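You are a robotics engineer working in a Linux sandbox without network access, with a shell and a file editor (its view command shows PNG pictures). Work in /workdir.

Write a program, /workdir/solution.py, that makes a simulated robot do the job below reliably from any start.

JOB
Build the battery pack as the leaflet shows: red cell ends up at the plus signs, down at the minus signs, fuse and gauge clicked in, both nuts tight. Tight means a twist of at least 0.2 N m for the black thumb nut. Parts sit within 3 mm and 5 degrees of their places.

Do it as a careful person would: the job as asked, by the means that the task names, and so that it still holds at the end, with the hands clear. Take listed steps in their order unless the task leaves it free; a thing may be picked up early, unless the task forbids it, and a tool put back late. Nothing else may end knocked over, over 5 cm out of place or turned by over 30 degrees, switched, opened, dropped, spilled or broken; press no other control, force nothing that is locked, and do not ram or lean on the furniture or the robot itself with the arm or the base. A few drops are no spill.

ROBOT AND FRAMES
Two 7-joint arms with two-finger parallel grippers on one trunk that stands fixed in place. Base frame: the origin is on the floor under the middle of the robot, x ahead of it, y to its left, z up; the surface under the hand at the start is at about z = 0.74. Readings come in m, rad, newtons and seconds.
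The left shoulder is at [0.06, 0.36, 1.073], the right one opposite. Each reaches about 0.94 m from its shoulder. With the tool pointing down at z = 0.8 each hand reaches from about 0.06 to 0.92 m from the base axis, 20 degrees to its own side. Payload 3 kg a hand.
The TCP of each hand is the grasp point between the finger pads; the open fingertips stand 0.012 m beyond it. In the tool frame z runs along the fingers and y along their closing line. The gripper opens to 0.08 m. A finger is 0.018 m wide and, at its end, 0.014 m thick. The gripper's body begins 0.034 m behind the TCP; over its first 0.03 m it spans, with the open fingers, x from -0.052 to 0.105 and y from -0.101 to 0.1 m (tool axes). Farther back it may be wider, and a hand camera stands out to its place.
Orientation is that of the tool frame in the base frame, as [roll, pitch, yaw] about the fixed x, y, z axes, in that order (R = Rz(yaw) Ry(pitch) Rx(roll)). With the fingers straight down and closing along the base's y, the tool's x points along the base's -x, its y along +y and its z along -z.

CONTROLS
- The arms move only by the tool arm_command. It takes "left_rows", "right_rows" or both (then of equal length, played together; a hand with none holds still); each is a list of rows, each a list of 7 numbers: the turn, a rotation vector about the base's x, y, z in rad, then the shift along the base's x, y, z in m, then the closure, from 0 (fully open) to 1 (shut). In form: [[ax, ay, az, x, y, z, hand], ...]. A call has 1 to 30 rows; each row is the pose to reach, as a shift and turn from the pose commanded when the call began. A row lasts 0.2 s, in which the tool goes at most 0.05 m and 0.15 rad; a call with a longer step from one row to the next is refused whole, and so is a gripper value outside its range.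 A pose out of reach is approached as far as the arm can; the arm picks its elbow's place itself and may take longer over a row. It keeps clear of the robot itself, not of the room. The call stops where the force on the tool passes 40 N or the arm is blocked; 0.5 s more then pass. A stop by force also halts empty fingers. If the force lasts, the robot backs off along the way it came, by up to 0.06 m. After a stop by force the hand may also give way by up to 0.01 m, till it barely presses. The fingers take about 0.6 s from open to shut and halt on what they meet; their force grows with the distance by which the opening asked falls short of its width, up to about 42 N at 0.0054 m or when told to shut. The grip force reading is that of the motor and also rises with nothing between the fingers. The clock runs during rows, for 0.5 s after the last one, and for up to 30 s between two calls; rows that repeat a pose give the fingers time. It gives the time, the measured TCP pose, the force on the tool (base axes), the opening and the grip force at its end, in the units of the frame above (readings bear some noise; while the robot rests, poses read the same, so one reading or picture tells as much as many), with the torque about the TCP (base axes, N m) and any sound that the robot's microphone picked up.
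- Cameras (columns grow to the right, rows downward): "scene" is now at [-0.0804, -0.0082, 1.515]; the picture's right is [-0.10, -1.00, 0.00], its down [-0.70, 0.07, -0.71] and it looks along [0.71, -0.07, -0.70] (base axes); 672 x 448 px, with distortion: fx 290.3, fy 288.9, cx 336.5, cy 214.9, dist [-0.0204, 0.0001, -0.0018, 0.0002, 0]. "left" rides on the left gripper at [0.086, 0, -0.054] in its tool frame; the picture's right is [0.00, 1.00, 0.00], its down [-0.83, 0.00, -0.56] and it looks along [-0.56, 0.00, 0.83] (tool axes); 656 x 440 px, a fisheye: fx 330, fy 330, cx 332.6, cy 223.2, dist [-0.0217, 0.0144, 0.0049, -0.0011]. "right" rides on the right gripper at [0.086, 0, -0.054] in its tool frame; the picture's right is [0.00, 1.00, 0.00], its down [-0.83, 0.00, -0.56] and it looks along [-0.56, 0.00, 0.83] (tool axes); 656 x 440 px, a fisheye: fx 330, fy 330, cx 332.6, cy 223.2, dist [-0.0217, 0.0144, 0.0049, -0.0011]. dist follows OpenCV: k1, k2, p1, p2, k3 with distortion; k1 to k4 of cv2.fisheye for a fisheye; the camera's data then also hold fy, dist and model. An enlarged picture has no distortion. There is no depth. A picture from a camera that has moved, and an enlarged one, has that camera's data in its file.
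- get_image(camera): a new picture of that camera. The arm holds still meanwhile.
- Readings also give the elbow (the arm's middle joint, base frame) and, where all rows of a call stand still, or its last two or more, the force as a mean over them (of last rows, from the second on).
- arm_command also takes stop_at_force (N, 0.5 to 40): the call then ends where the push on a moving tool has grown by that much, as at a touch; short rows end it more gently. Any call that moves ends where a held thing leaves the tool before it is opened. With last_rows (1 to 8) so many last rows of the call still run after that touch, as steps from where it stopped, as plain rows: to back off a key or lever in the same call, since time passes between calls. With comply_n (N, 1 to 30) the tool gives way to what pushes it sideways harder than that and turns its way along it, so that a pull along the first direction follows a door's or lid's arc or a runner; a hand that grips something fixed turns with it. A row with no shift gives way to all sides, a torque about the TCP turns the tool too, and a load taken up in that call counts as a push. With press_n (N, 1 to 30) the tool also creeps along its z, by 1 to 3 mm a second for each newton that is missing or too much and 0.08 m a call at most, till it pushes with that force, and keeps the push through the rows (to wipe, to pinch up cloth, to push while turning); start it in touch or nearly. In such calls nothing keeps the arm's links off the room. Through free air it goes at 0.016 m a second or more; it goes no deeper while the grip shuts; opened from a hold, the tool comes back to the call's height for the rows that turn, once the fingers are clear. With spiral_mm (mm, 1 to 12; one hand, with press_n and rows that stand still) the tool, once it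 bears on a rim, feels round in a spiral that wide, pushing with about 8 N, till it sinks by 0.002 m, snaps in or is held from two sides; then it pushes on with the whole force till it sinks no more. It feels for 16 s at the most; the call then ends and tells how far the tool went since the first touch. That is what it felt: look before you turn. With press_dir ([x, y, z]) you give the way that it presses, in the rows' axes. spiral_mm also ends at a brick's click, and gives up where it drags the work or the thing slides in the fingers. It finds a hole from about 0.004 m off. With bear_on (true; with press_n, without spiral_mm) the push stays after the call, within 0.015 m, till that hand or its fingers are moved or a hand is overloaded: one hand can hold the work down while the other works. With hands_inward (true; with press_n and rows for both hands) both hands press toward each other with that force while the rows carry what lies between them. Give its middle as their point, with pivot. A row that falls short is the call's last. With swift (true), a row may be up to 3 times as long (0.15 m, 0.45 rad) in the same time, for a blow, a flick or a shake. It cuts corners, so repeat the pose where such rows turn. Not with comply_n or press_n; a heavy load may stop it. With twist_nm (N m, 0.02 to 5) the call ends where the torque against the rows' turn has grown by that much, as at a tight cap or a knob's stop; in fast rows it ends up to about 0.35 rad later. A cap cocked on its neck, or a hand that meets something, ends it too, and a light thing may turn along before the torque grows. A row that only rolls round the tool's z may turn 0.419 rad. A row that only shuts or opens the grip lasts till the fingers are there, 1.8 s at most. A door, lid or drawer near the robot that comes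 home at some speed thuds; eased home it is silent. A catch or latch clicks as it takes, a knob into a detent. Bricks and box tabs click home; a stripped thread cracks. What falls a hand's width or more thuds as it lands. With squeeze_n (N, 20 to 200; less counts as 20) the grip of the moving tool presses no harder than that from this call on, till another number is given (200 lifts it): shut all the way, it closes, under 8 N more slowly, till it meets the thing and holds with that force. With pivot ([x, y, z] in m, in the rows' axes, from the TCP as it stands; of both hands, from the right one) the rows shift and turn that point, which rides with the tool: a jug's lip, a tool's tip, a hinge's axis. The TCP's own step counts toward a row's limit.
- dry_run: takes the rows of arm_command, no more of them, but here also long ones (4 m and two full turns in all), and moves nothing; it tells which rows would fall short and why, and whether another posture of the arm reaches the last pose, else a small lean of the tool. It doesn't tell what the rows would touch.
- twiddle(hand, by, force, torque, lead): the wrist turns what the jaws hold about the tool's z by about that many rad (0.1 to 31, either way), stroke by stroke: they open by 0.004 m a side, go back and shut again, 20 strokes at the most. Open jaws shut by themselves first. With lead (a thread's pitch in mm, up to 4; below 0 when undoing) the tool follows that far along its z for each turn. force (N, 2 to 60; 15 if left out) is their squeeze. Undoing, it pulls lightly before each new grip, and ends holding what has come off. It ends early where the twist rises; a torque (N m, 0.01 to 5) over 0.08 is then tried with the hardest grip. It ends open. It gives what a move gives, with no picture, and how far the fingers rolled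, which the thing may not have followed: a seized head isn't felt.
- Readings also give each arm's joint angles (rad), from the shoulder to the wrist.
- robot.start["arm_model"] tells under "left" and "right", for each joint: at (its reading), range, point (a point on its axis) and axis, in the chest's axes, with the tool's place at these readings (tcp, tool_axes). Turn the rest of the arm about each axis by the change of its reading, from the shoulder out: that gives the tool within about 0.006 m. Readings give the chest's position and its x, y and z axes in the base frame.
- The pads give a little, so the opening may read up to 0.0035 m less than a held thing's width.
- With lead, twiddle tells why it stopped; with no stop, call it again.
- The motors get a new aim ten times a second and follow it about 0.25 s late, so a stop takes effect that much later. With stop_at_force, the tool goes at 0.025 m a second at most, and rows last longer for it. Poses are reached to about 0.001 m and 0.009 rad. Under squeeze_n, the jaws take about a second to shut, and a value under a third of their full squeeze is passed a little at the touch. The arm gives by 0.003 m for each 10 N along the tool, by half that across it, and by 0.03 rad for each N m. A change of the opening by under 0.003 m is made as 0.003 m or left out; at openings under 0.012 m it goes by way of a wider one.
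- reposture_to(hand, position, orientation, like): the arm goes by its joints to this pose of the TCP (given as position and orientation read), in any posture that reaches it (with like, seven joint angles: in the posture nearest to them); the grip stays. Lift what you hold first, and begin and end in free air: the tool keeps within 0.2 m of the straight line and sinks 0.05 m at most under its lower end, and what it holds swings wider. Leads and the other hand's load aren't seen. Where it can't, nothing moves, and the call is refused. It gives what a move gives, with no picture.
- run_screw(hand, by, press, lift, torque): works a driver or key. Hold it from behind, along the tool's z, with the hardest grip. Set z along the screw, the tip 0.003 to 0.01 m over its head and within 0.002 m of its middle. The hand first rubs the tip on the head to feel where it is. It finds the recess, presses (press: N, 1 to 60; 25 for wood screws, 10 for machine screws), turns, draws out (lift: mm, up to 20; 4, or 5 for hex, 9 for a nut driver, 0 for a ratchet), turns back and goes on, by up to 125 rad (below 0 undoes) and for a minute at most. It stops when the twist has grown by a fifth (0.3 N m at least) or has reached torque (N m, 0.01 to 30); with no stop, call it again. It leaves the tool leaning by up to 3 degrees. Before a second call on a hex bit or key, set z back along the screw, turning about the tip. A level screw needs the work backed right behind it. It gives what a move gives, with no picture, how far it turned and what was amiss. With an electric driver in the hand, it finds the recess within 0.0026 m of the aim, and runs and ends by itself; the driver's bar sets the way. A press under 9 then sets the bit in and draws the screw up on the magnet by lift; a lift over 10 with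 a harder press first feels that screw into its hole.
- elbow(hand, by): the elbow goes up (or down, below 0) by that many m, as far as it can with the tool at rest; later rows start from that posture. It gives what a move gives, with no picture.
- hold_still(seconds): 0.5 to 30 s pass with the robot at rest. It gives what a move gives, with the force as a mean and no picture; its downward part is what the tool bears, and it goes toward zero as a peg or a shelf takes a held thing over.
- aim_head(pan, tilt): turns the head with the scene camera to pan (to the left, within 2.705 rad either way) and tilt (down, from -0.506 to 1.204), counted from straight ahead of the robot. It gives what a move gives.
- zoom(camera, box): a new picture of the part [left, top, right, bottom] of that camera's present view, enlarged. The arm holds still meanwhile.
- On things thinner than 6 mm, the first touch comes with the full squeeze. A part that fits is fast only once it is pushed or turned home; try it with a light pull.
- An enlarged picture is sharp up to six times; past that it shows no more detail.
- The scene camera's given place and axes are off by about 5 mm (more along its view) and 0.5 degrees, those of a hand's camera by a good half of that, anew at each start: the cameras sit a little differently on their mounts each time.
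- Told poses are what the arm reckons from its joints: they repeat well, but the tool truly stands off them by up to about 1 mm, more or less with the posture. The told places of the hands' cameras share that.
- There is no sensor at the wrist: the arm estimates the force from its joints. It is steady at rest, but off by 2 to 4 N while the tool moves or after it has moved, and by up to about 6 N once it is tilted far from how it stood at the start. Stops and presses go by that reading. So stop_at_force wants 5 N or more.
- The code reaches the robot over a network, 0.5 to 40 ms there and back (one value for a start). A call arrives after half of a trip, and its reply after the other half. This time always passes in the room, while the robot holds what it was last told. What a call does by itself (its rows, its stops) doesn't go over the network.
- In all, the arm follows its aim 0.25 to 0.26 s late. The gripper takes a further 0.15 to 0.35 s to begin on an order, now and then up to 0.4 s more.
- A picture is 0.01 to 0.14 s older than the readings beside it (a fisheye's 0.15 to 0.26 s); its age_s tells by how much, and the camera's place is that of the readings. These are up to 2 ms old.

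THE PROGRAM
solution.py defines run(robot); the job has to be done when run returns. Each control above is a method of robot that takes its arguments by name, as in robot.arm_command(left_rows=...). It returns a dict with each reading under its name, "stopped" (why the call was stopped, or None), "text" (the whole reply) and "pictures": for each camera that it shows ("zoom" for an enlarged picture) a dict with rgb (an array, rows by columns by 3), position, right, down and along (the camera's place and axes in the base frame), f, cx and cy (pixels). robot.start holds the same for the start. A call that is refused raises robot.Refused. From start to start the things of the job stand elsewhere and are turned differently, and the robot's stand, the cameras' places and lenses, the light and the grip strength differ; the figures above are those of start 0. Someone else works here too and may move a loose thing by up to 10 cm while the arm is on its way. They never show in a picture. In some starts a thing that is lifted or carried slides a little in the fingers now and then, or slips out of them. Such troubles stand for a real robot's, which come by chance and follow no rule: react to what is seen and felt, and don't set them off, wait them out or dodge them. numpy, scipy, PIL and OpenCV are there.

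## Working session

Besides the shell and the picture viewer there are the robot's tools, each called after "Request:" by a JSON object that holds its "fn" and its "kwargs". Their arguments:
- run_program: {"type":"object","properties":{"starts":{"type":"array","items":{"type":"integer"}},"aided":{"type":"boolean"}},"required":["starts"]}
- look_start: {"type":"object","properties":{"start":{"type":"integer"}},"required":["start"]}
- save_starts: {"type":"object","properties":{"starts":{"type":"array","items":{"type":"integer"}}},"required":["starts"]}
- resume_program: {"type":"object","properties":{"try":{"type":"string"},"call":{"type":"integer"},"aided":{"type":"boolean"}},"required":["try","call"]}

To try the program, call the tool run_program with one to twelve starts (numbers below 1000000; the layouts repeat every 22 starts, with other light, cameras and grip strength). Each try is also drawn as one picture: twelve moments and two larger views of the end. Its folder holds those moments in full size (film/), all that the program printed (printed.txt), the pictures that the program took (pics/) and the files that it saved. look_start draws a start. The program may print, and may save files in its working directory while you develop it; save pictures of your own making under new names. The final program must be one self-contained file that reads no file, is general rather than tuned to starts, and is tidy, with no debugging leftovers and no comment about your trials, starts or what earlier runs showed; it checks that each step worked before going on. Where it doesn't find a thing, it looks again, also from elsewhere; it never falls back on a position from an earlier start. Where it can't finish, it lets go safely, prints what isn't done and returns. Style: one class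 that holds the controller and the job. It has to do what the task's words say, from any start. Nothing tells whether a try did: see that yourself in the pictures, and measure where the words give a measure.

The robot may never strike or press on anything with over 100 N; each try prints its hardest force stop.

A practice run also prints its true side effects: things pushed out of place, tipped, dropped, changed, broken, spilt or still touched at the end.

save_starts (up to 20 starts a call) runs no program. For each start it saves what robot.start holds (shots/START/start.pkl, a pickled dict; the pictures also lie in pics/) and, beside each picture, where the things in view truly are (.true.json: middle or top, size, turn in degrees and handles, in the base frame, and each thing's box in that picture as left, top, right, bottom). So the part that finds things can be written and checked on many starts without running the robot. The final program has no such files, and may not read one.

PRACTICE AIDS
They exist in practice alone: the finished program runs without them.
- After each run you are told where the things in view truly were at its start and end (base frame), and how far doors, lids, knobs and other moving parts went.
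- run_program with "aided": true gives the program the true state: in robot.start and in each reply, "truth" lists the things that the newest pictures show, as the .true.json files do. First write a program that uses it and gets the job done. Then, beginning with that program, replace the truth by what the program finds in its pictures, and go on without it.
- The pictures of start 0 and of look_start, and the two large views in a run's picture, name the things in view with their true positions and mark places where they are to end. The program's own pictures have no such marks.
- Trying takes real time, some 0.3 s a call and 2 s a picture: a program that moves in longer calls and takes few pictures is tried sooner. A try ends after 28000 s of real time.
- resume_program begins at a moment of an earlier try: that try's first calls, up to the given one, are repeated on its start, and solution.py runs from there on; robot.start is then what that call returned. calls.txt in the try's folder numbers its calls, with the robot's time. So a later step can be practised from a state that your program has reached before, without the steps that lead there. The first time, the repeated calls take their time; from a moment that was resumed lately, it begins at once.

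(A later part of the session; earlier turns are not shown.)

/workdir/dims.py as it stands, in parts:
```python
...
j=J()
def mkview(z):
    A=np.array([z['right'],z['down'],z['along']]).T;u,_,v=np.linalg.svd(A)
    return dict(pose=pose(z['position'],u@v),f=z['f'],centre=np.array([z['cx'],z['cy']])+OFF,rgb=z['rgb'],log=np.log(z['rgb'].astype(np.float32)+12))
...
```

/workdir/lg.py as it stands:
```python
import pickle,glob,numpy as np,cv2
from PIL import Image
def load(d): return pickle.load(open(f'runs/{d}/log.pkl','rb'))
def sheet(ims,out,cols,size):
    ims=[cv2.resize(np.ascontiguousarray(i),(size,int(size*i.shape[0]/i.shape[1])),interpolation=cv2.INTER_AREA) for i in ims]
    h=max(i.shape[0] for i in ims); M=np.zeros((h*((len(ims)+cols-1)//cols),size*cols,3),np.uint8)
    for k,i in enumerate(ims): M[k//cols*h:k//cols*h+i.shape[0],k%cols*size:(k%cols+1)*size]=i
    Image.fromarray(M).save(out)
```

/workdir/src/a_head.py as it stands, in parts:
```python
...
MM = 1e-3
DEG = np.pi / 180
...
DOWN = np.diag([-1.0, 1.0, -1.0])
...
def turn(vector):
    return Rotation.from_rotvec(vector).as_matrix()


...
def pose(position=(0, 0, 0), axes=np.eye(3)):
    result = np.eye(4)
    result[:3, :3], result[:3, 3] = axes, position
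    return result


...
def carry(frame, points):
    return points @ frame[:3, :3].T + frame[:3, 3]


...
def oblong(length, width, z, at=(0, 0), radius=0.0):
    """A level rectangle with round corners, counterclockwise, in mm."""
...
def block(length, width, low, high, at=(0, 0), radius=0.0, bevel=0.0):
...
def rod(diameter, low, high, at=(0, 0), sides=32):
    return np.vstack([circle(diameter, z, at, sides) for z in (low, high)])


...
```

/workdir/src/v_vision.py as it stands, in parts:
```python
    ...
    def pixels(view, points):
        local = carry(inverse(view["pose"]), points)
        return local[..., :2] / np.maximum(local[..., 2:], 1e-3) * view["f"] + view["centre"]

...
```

View /workdir/start0/pics/000_scene.png

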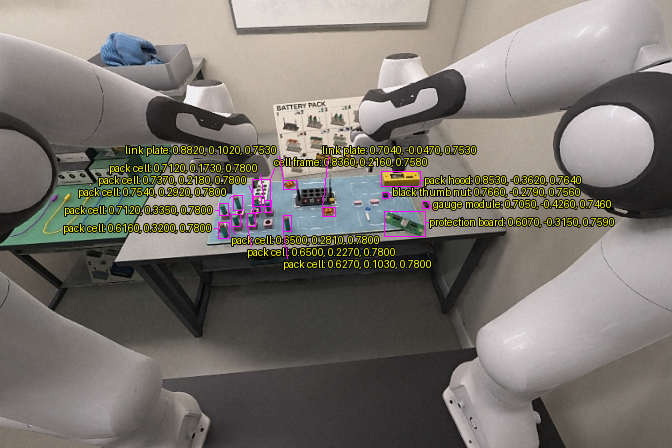

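View /workdir/v/a.png

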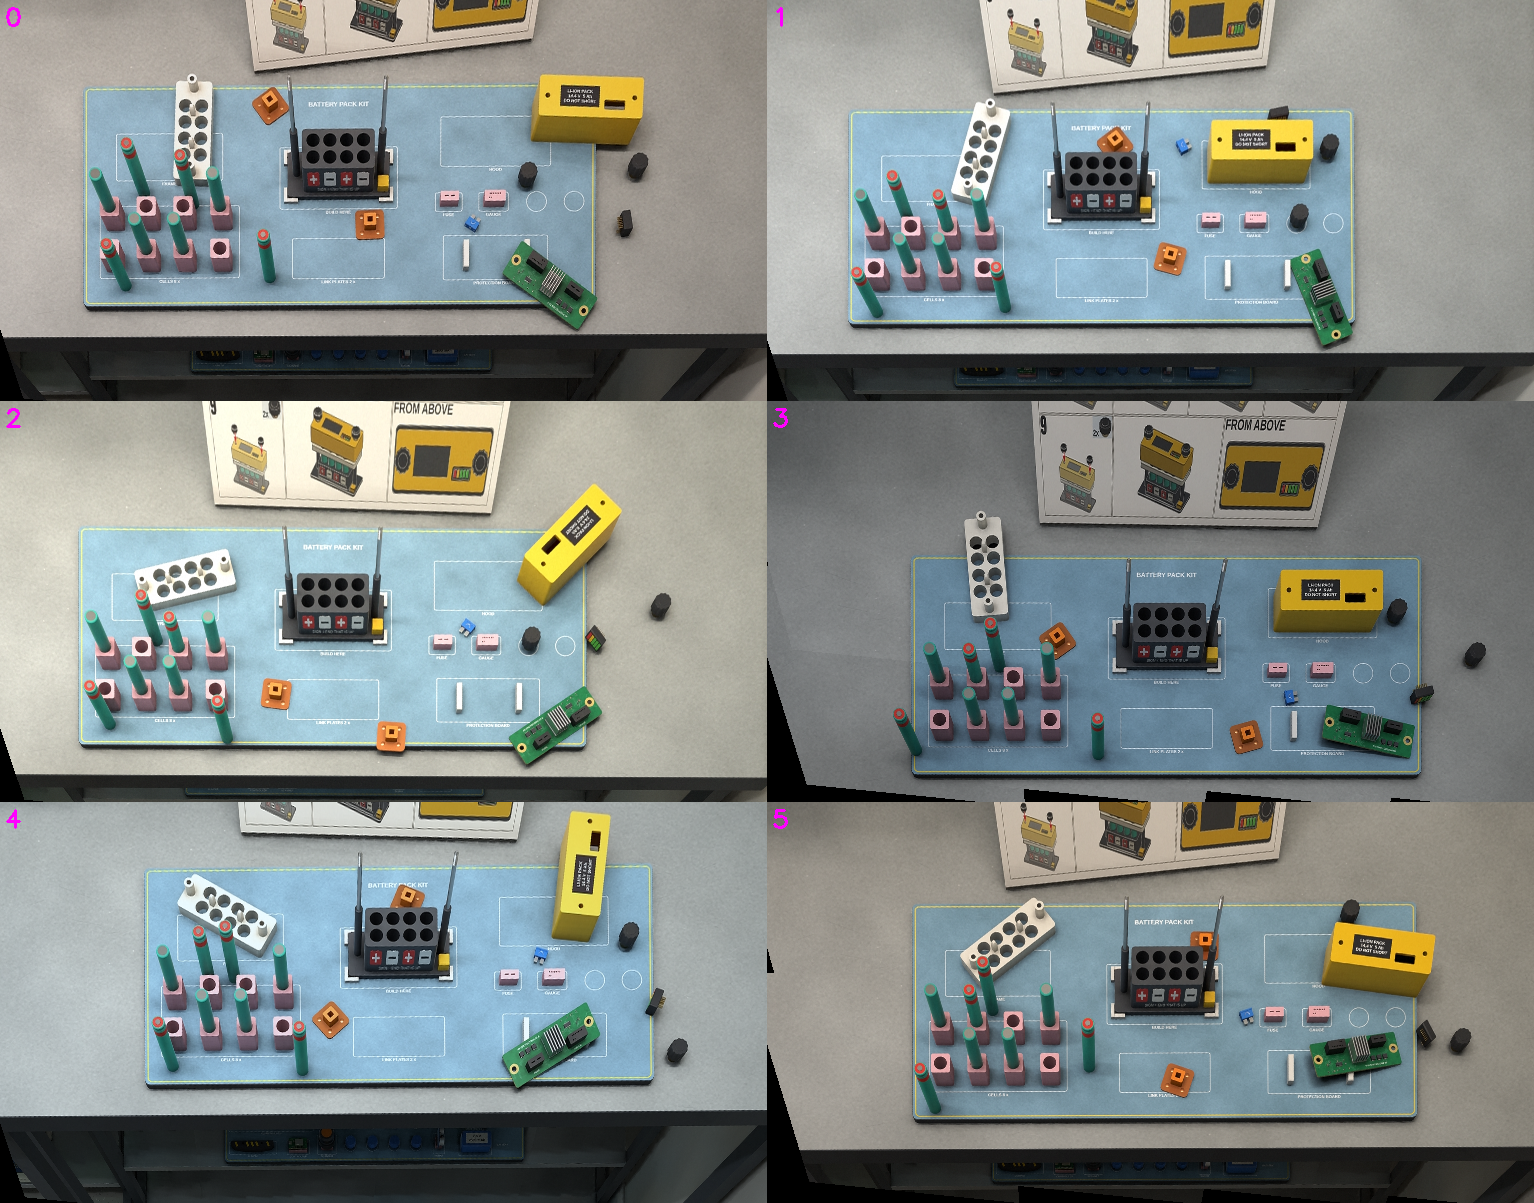

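View /workdir/v/b.png

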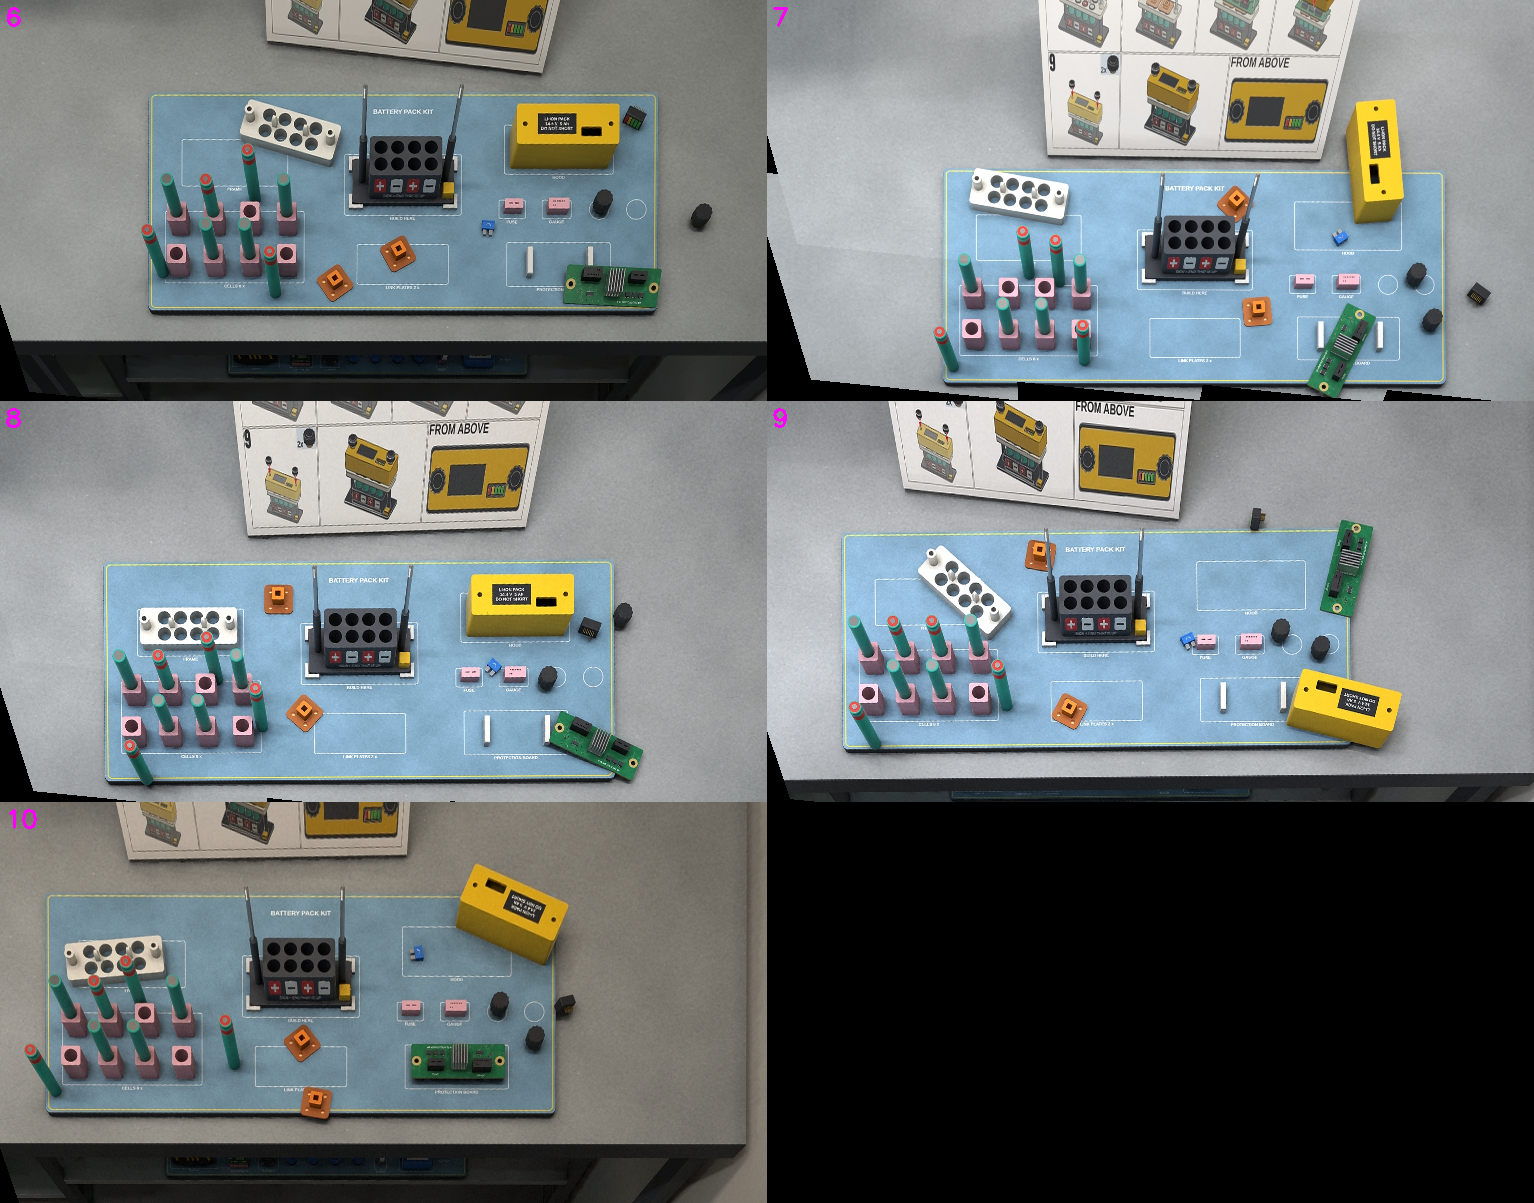

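```bash
cd /workdir; cat > m3.py <<'EOF'
from lg import *
L=load('003_start0')
print([(i,z['tag']) for i,z in enumerate(L)])
seen={}
for z in L: seen.setdefault(z['tag'],[]).append(z['rgb'])
ims=[]
for t,v in seen.items(): ims+= [v[0],v[-1]]
sheet(ims[:20],'v/a.png',5,310)
EOF
python3 m3.py; cat runs/006_start0/printed.txt | head -70
```

```text
[(0, ''), (1, 'holder'), (2, 'holes'), (3, 'holder'), (4, 'holes'), (5, 'holder'), (6, 'holes'), (7, 'holder'), (8, 'holes'), (9, 'holder'), (10, 'holes'), (11, 'holder'), (12, 'holes'), (13, 'board'), (14, 'board'), (15, 'board'), (16, 'fuse'), (17, 'fuse'), (18, 'fuse'), (19, 'gauge'), (20, 'gauge'), (21, 'gauge'), (22, 'nut'), (23, 'nut'), (24, 'nut'), (25, 'hood'), (26, 'hood'), (27, 'hood'), (28, 'link'), (29, 'link'), (30, 'link'), (31, 'frame'), (32, 'frame'), (33, 'frame'), (34, 'cell'), (35, 'cell'), (36, 'cell')]
0 0 [ 0.6  0.8 -1. ] [ 0.59  0.   -1.59] [0.0, -0.1, -0.7]
0 1 [-0.4 -0.4  1. ] [ 0.59  0.   -1.59] [-0.6, -0.6, -0.6]
0 2 [ 0.5 -0.2 -0.3] [ 0.59  0.   -1.59] [0.1, -0.2, -0.7]
0 3 [-0.6  0.  -0.2] [ 0.41 -0.    6.59] [0.2, -0.7, -0.4]
0 4 [ 0.1 -0.1  0.3] [-0.59 -0.   -1.59] [-0.2, -0.6, -0.2]
1 0 [ 3.5  3.9 -0.2] [-1.59 -0.   -1.59] [0.5, 1.5, -0.6]
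1 1 [ 3.5  4.3 -0.2] [-0.59 -0.   -1.59] [0.4, 1.4, -0.5]
1 2 [2.8 3.1 0.1] [-3.6  4.  -1.6] [-1.0, 1.2, -0.4]
1 3 [3.6 3.  0.4] [-2.59  4.    0.59] [-1.6, 1.7, -0.9]
1 4 [ 3.4  2.9 -0.1] [-2.6  4.  -1.6] [-1.2, 0.9, -0.3]
2 0 [ 0.5 -0.   0.4] [ 1.59 -0.01  6.59] [-1.6, 1.0, 0.2]
2 1 [0.6 0.1 0.3] [ 3.59 -2.   -1.6 ] [-1.7, 1.1, 0.3]
2 2 [-0.5 -0.3 -0.6] [-5.59 -0.   -1.59] [-2.1, 0.7, 0.4]
2 3 [ 0.   0.1 -0.1] [ 3.59 -2.   -1.6 ] [-1.3, 1.4, -0.1]
2 4 [0.1 0.2 0.2] [-5.59  0.02  7.59] [-0.8, 1.3, -0.6]
x step [0. 0. 0.]
x step [0. 0. 0.]
x step [0.6 0.1 0.4]
x step [0.6 0.1 0.4]
x step [0.6 0.1 0.4]
x step [1.8 0.1 0.6]
x back [1.8 0.1 0.6]
x back [0.5 0.2 0.3]
x back [0.6 0.2 0.3]
x back [0.6 0.2 0.3]
still [0.6 0.2 0.3] [ 3.59 -2.   -1.6 ]
still [0.6 0.2 0.3] [ 3.59 -2.   -1.6 ]
still [0.6 0.2 0.3] [ 3.59 -2.   -1.6 ]
down [ 0.8  0.1 -4.7] [ 3.59 -2.   -1.6 ] [-0.7, 1.1, 0.8]
down [  1.    0.2 -10. ] [ 3.59 -2.   -1.6 ] [-1.9, 1.3, 1.4]
down [  0.9   0.4 -15. ] [-1.6  3.  -2.6] [-2.2, 0.2, 0.7]
down [  1.    0.6 -20.2] [-1.6  3.  -2.6] [-1.3, 0.8, 0.2]
time: 49.9 | left_position: [0.3298, 0.4998, 1.0496] | left_orientation: [3.141, 0.0, -3.14] | left_ft_force: [0.9, -0.2, -1.8] | left_ft_torque: [-0.26, -0.19, 0.1] | left_width: 0.0801 | left_grip_force: 0.0 | left_joint angles: [-0.178, -0.812, -0.288, 2.813, -0.229, 1.131, -0.279] | left_elbow: [-0.1161, 0.352, 1.348] | right_position: [0.6196, -0.1205, 0.7606] | right_orientation: [-3.138, -0.002, 3.136] | right_ft_force: [-0.6, 0.7, 1.6] | right_ft_torque: [-0.1, 0.0, 0.11] | right_width: 0.0 | right_grip_force: 27.7 | right_joint angles: [0.401, 0.688, 0.003, 1.953, -0.009, 0.504, 0.417] | right_elbow: [0.303, -0.256, 1.265] | right joints allow a turn about the tool's z of: [2.269, -4.712] | chest position: [0.0003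, 0.0001, 1.0728] | chest axes: [[1.0, 0.0, 0.0], [0.0, 1.0, 0.0], [0.0, 0.0, 1.0]] | head pan, tilt: [-0.098, 0.78] | stopped in row 10 (right hand): the force on the tool changed by as much as was asked; the 
[0.6187, -0.1204, 0.7801] [-0.3, 1.9, 0.0]
[0.6189, -0.1204, 0.7629] [-0.6, 0.2, 0.6]
time: 55.7 | left_position: [0.3295, 0.4997, 1.0496] | left_orientation: [3.141, 0.0, -3.14] | left_ft_force: [0.9, -0.6, -1.9] | left_mean force: [0.95, -0.49, -1.9] | left_ft_torque: [-0.22, -0.24, 0.05] | left_width: 0.0801 | left_grip_force: 0.1 | left_joint angles: [-0.178, -0.812, -0.288, 2.813, -0.229, 1.131, -0.279] | left_elbow: [-0.1161, 0.352, 1.348] | right_position: [0.6188, -0.1204, 0.7604] | right_orientation: [-3.14, 0.0, 3.136] | right_ft_force: [-5.9, -2.6, 12.0] | right_mean force: [-4.83, -2.14, 9.64] [0.6188, -0.1204, 0.7604] [-5.9, -2.6, 12.0]
[0.6185, -0.1207, 0.776] [-1.3, 0.0, -0.3]
{'stopped': None, 'text': 'right hand would fall short: row 2 (row 2: the arm is stretched; short by 0.189 m and 0.0 rad; no clear posture reaches the last pose from here)', 'right hand would fall short': 'row 2 (row 2: the arm is stretched; short by 0.189 m and 0.0 rad; no clear posture reaches the last pose from here)', 'pictures': {}}
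refused -40 is not a number from 0 to 656
1.01 times; it has an f, cx and cy of its own (656, 656, 3) 334.8 355.5 313.1
7.42 times; it has an f, cx and cy of its own (656, 656, 3) 2447.2 459.0 389.1
5.73 times; it has an f, cx and cy of its own (656, 656, 3) 1889.7 189.0 134.0
```

View /workdir/v/a.png

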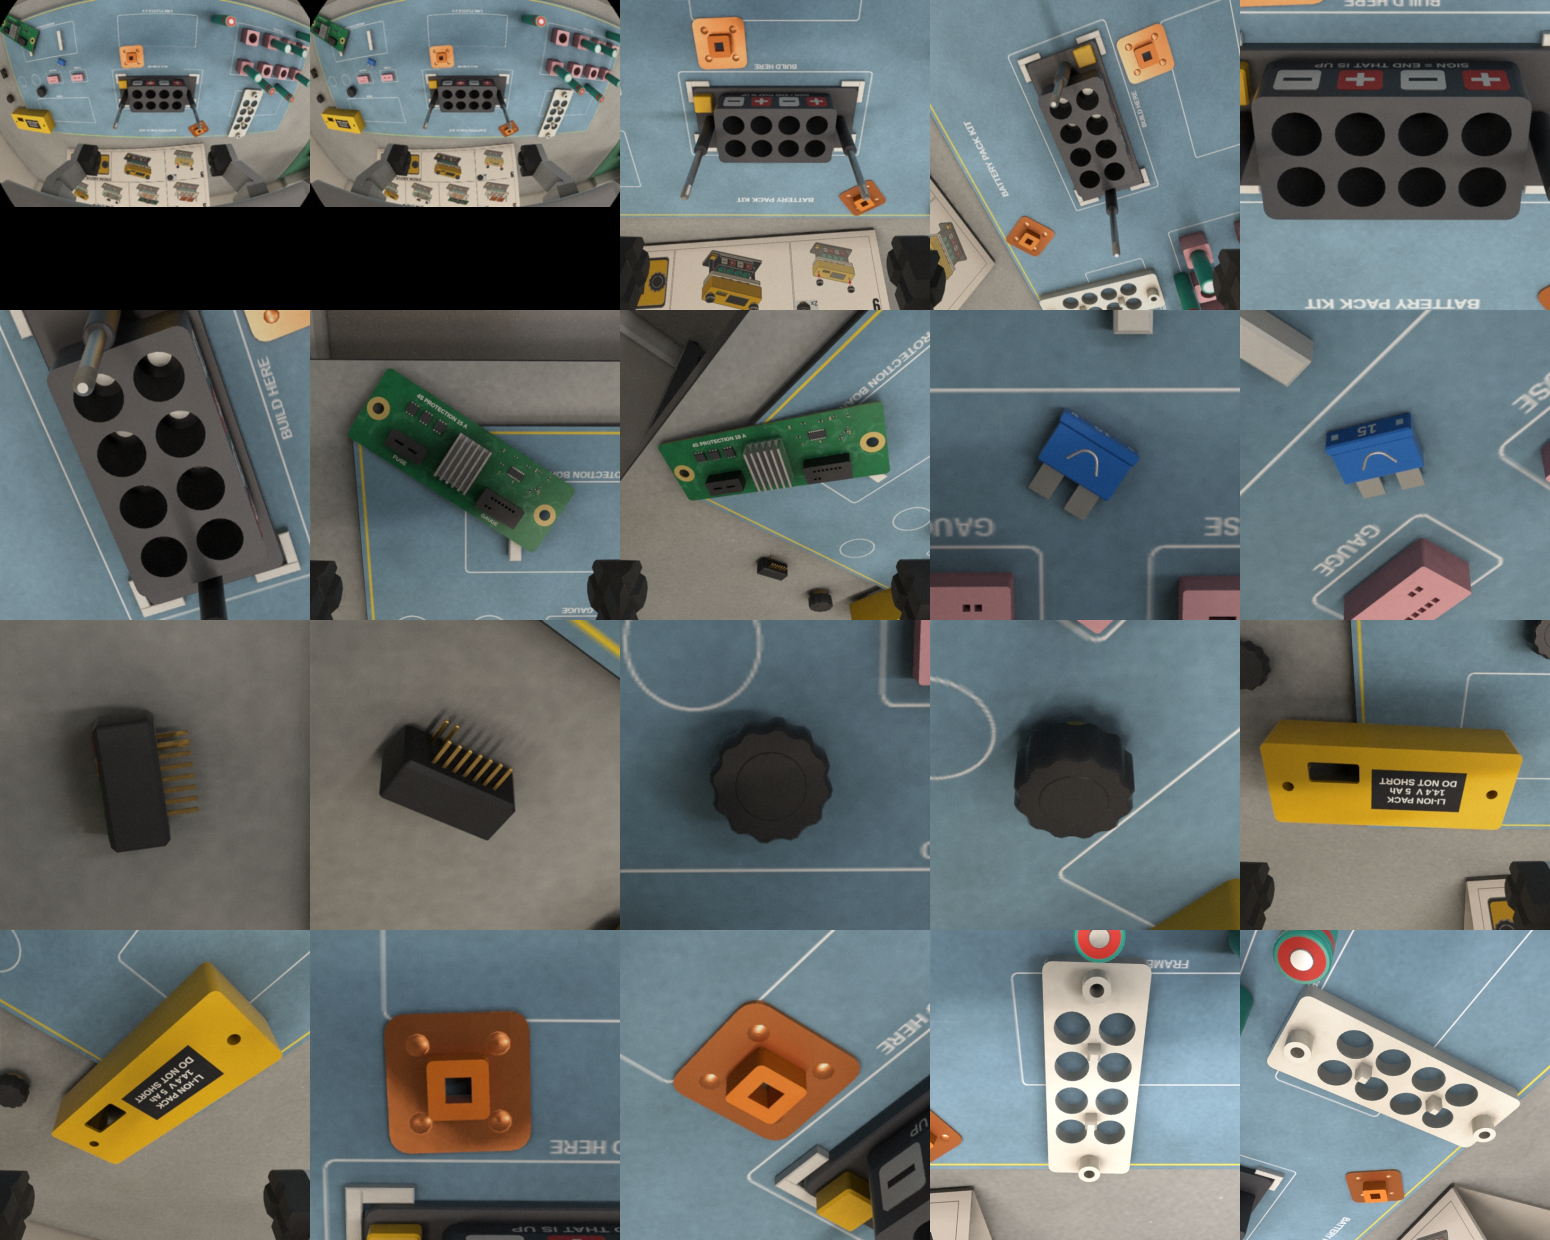

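View /workdir/start0/pics/000_right.png

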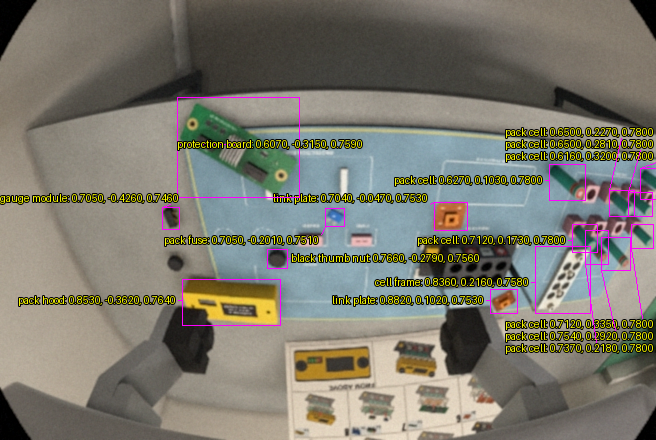

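```bash
cd /workdir; cat > m3.py <<'EOF'
from lg import *
L=load('005_start0')
print([(i,z['tag']) for i,z in enumerate(L)])
ims=[(255*(z['rgb']/255.)**.7).astype(np.uint8) for z in L if z['tag']=='grip']
sheet(ims,'v/a.png',3,520)
import pickle
s=pickle.load(open('shots/0/start.pkl','rb'))
print(s.keys()); print(s['arm_model']['right'])
EOF
python3 m3.py; cat e2.py
```

```text
[(0, 'wide'), (1, 'tile'), (2, 'tile'), (3, 'tile'), (4, 'tile'), (5, 'tile'), (6, 'tile'), (7, 'tile'), (8, 'tile'), (9, 'gauge module'), (10, 'gauge module'), (11, 'pack fuse'), (12, 'pack fuse'), (13, 'grip'), (14, 'grip'), (15, 'grip'), (16, 'grip'), (17, 'grip'), (18, 'grip')]
dict_keys(['stopped', 'text', 'time', 'left_position', 'left_orientation', 'left_ft_force', 'left_ft_torque', 'left_width', 'left_grip_force', 'left_joint angles', 'left_elbow', 'right_position', 'right_orientation', 'right_ft_force', 'right_ft_torque', 'right_width', 'right_grip_force', 'right_joint angles', 'right_elbow', 'chest position', 'chest axes', 'head pan, tilt', 'pictures', 'arm_model'])
{'at': [0.21101, -0.03979, 0.08622, 2.1862, 0.00419, 0.99484, 0.29391], 'range': [[-2.86234, 2.86234], [-1.72788, 1.72788], [-2.86234, 2.86234], [0.10472, 3.03687], [-2.86234, 2.86234], [-0.57596, 3.12414], [-3.64774, 2.07694]], 'point': [[0.06, -0.36, 0.0], [0.06, -0.36, 0.0], [0.0477, -0.3626, 0.3158], [0.1266, -0.3385, 0.319], [0.4776, -0.2315, 0.1791], [0.4776, -0.2315, 0.1791], [0.5619, -0.206, 0.0722]], 'axis': [[0.0, 0.0, 1.0], [-0.2094, 0.9778, 0.0], [-0.0388, -0.0083, 0.9992], [-0.2927, 0.9562, -0.0034], [0.8026, 0.2437, -0.5445], [-0.2905, 0.9569, 0.0001], [0.0002, 0.0002, -1.0]], 'slides': [False, False, False, False, False, False, False], 'tcp': [0.5619, -0.2059, -0.0278], 'tool_axes': [[-1.0, -0.0008, -0.0002],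 [-0.0008, 1.0, 0.0002], [0.0002, 0.0002, -1.0]]}
def run(robot):
    e=Ex(robot); t0=time.time()
    T={t['name']:t for t in robot.start['truth']}
    e.move('left',[0.33,0.50,1.05],DOWN)
    e.move('right',[0.33,-0.50,1.05],DOWN)
    e.call('aim_head',pan=-0.1,tilt=0.72)
    c=e.image('scene','wide')
    for x in (0.60,0.85):
        for y in (0.3,-0.0,-0.3,-0.55):
            u=project(c,[x,y,0.75])[0]; hw=64; hh=hw*448/672
            r=e.call('zoom',camera='scene',box=[int(u[0]-hw),int(u[1]-hh),int(u[0]+hw),int(u[1]+hh)])
            e.log.append(dict(r['pictures']['zoom'],tag='tile',hand='scene'))
            for t in r.get('truth',[]): T[t['name']]=t
    for name,half in [('gauge module',0.025),('pack fuse',0.025)]:
        P=np.array(T[name]['centre'])
        for yaw,pitch,dist in [(-40,5,.25),(50,5,.25)]:
            p,R=e.aim('right',P,dist,yaw,pitch); p[2]=max(p[2],0.91); e.move('right',p,R)
            e.zoom('right',P,half,name)
    print(time.time()-t0)
    e.save()
    if abs(robot.start['left_position'][0]-0.5742)<1e-3:
        e.move('right',[0.55,-0.15,1.0],DOWN)
        e.move('left',[0.5,0.3,1.05],DOWN)
        e.move('left',[0.55,0.12,0.95],Rz(rad(-90))@Ry(-rad(56))@DOWN)
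        P=np.array([0.53,-0.15,1.04])
        e.zoom('left',P,0.13,'grip'); e.zoom('left',[0.55,-0.15,1.01],0.04,'grip')
        e.move('right',[0.55,-0.15,1.0],Rz(rad(90))@DOWN)
        e.zoom('left',[0.55,-0.15,1.04],0.13,'grip'); e.zoom('left',[0.55,-0.15,1.01],0.07,'grip')
        e.move('right',[0.55,-0.15,1.0],None,g=0.75); e.move('right',[0.55,-0.15,1.0],None)
        e.zoom('left',[0.55,-0.15,1.01],0.04,'grip'); e.zoom('right',[0.55,-0.15,1.0],0.03,'grip')
        e.save()
```

View /workdir/v/a.png

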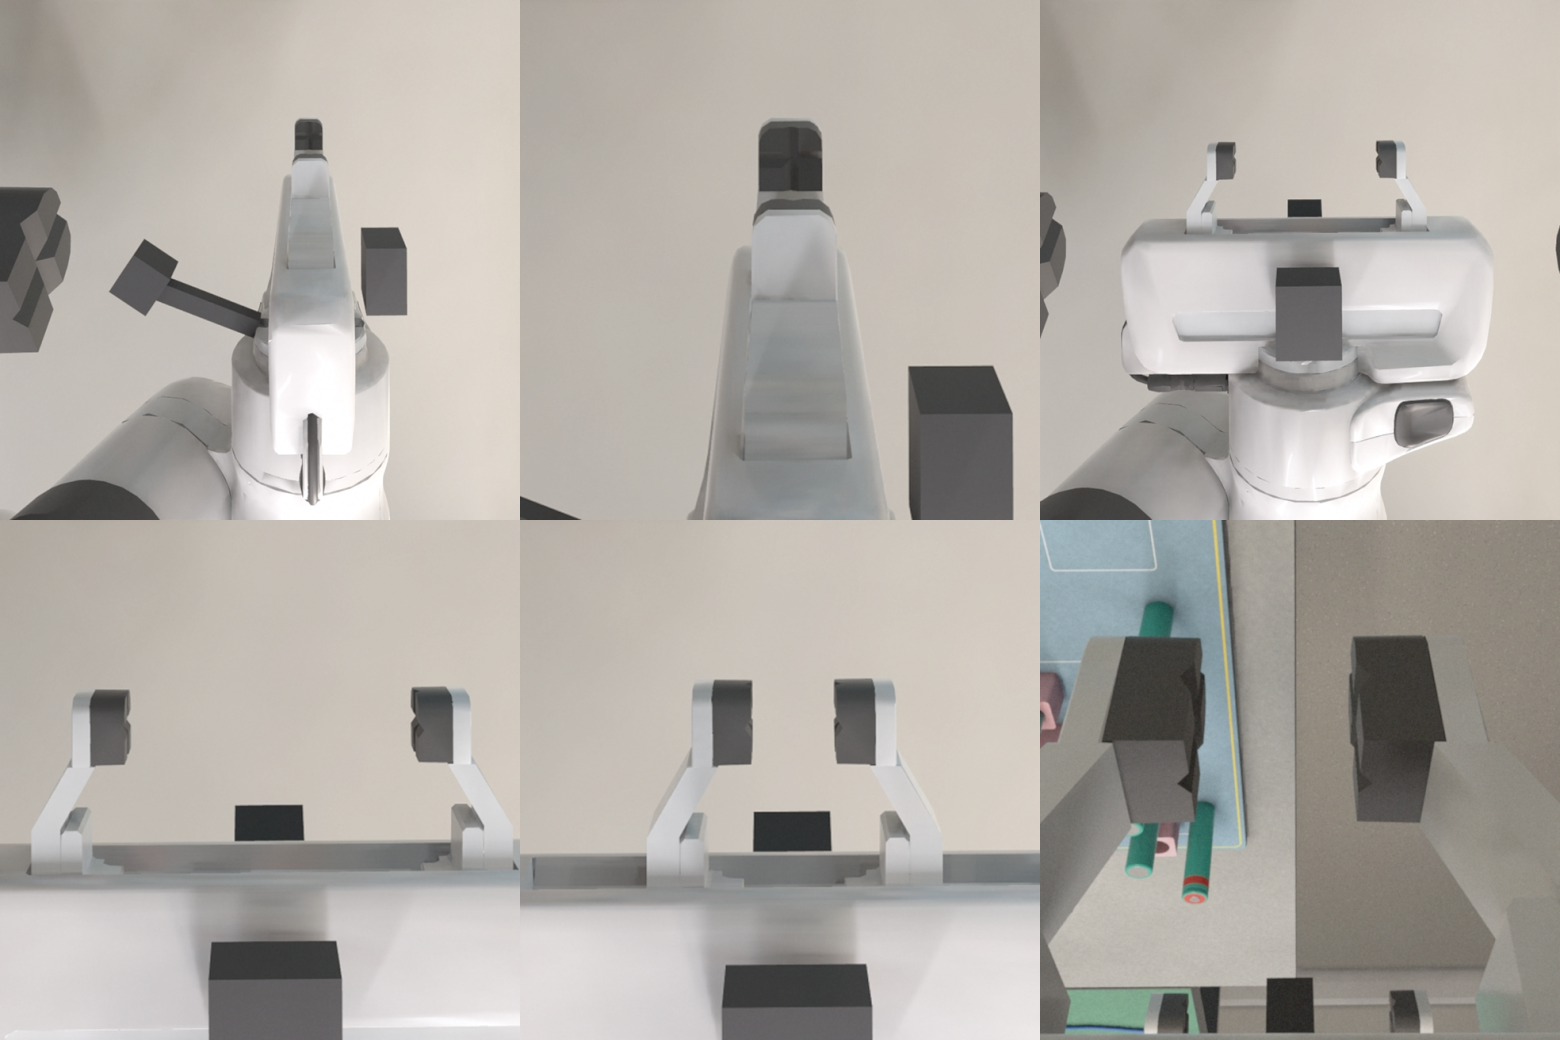

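```bash
cd /workdir; cat > g1.py <<'EOF'
exec(open('dims.py').read())
def finger(side,opening):
    def ring(half,inner,outer,z): return [(x,side*(opening/2+y),z) for x in(-half,half) for y in(inner,outer)]
    return [np.array(ring(6.5,0,14,12)+ring(9,0,14,9.5)+ring(9,0,14,-6)),
            np.array(ring(9,8,14,-6)+ring(10.5,11,26.5,-27)+ring(10.5,11,26.5,-37))]
body=np.vstack([oblong(34,180,-35),oblong(42,204,-46),oblong(64,204,-103)])
box=block(20,30,-90,-45,(-42,0))
A=np.array([[0,1,0],[-.83,0,-.56],[-.56,0,.83]])
cam=block(30,22,-15,15)@A+[86,0,-54]
stalk=np.vstack([oblong(6,10,z,(x,0)) for x,z in((80,-54),(80,-66),(25,-80),(25,-92))])
L=[z for z in load('005_start0') if z['tag']=='grip']
ims=[]
for z,yaw in((L[0],0),(L[2],90),(L[3],90)):
    v=mkview(z);T=pose((0.55,-.15,1.0),turn(Z*yaw*DEG)@DOWN)
    im=cv2.resize((255*(v['rgb']/255.)**.7).astype(np.uint8),None,fx=1.2,fy=1.2)
    for s in finger(1,80)+finger(-1,80)+[body,box,cam,stalk,rod(90,-160,-103)]:
        u=(j.pixels(v,carry(T,s*MM))*1.2).astype(np.float32)
        cv2.polylines(im,[cv2.convexHull(u).astype(np.int32)],True,(255,0,0),1)
    ims.append(im)
sheet(ims[:2],'v/a.png',2,787)
EOF
python3 g1.py
```

```text
(no output)
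```

View /workdir/v/a.png

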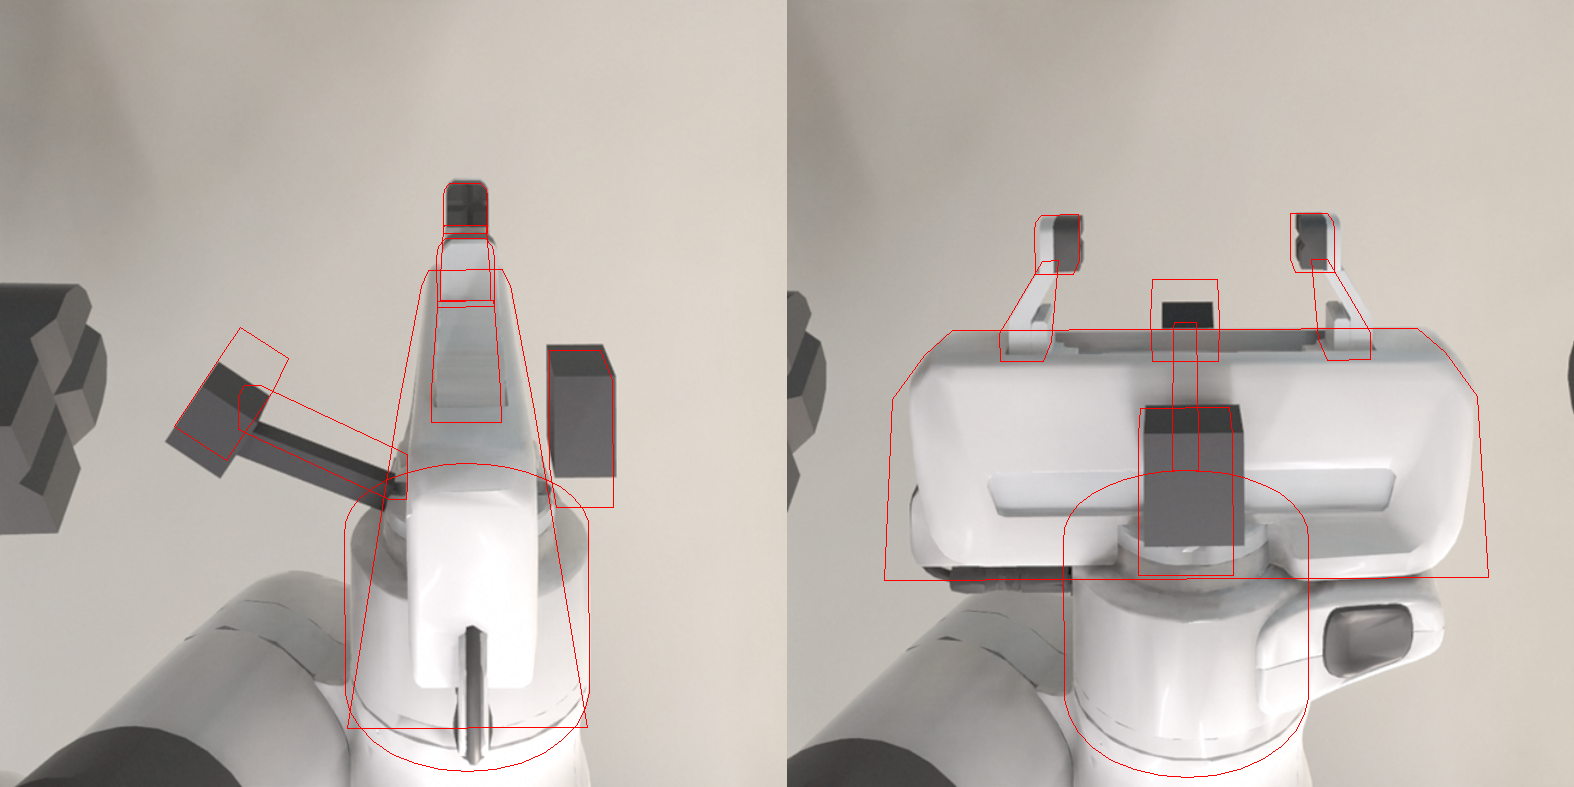

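```bash
cd /workdir
cat > m4.py <<'EOF'
exec(open('dims.py').read())
L=load('003_start0')
ims=[(255*(L[i]['rgb']/255.)**.8).astype(np.uint8) for i in (34,35,36,23,24,14)]
sheet(ims,'v/a.png',3,520)
EOF
python3 m4.py; cat runs/003_start0/pics/0*_zoom.json | head -c 900; ls runs/003_start0/pics | head -20; head -20 runs/003_start0/calls.txt | cut -c1-200
```

```text
{"position": [0.627, -0.0003, 1.0239], "right": [-0.0008, 1.0, -0.0009], "down": [0.8268, 0.0011, 0.5625], "along": [0.5625, -0.0003, -0.8268], "f": 673.8, "cx": 326.8, "cy": 311.3, "age_s": 0.227}{"position": [0.6269, -0.0002, 1.0238], "right": [-0.001, 1.0, -0.0006], "down": [0.8267, 0.0011, 0.5627], "along": [0.5627, 0.0001, -0.8267], "f": 1526.3, "cx": 325.8, "cy": 391.3, "age_s": 0.224}{"position": [0.5653, 0.0011, 0.9269], "right": [0.0054, 1.0, 0.0062], "down": [0.5103, -0.0081, 0.86], "along": [0.86, -0.0016, -0.5103], "f": 609.7, "cx": 330.6, "cy": 301.1, "age_s": 0.216}{"position": [0.5653, 0.0011, 0.9269], "right": [0.0055, 1.0, 0.0061], "down": [0.5104, -0.008, 0.86], "along": [0.86, -0.0016, -0.5104], "f": 1372.3, "cx": 335.2, "cy": 424.7, "age_s": 0.236}{"position": [0.6462, -0.1336, 0.9922], "right": [-0.7103, 0.7039, -0.0005], "down": [0.5, 0.5048, 0.7037], "along": [0.49000_left.json
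000_left.png
000_right.json
000_right.png
000_scene.json
000_scene.png
003_right.json
003_right.png
004_zoom.json
004_zoom.png
005_zoom.json
005_zoom.png
008_zoom.json
008_zoom.png
009_zoom.json
009_zoom.png
011_zoom.json
011_zoom.png
012_zoom.json
012_zoom.png
1 2.7 s arm_command
2 4.6 s arm_command
3 4.6 s get_image
4 4.6 s zoom
5 4.7 s zoom
6 6.2 s arm_command
7 6.2 s zoom
8 6.2 s zoom
9 8.1 s arm_command
10 8.1 s zoom
11 8.1 s zoom
12 10.1 s arm_command
13 10.1 s zoom
14 10.1 s zoom
15 13.6 s arm_command
16 13.6 s zoom
17 13.6 s zoom
18 18.1 s arm_command
19 18.1 s zoom
20 18.1 s zoom
```

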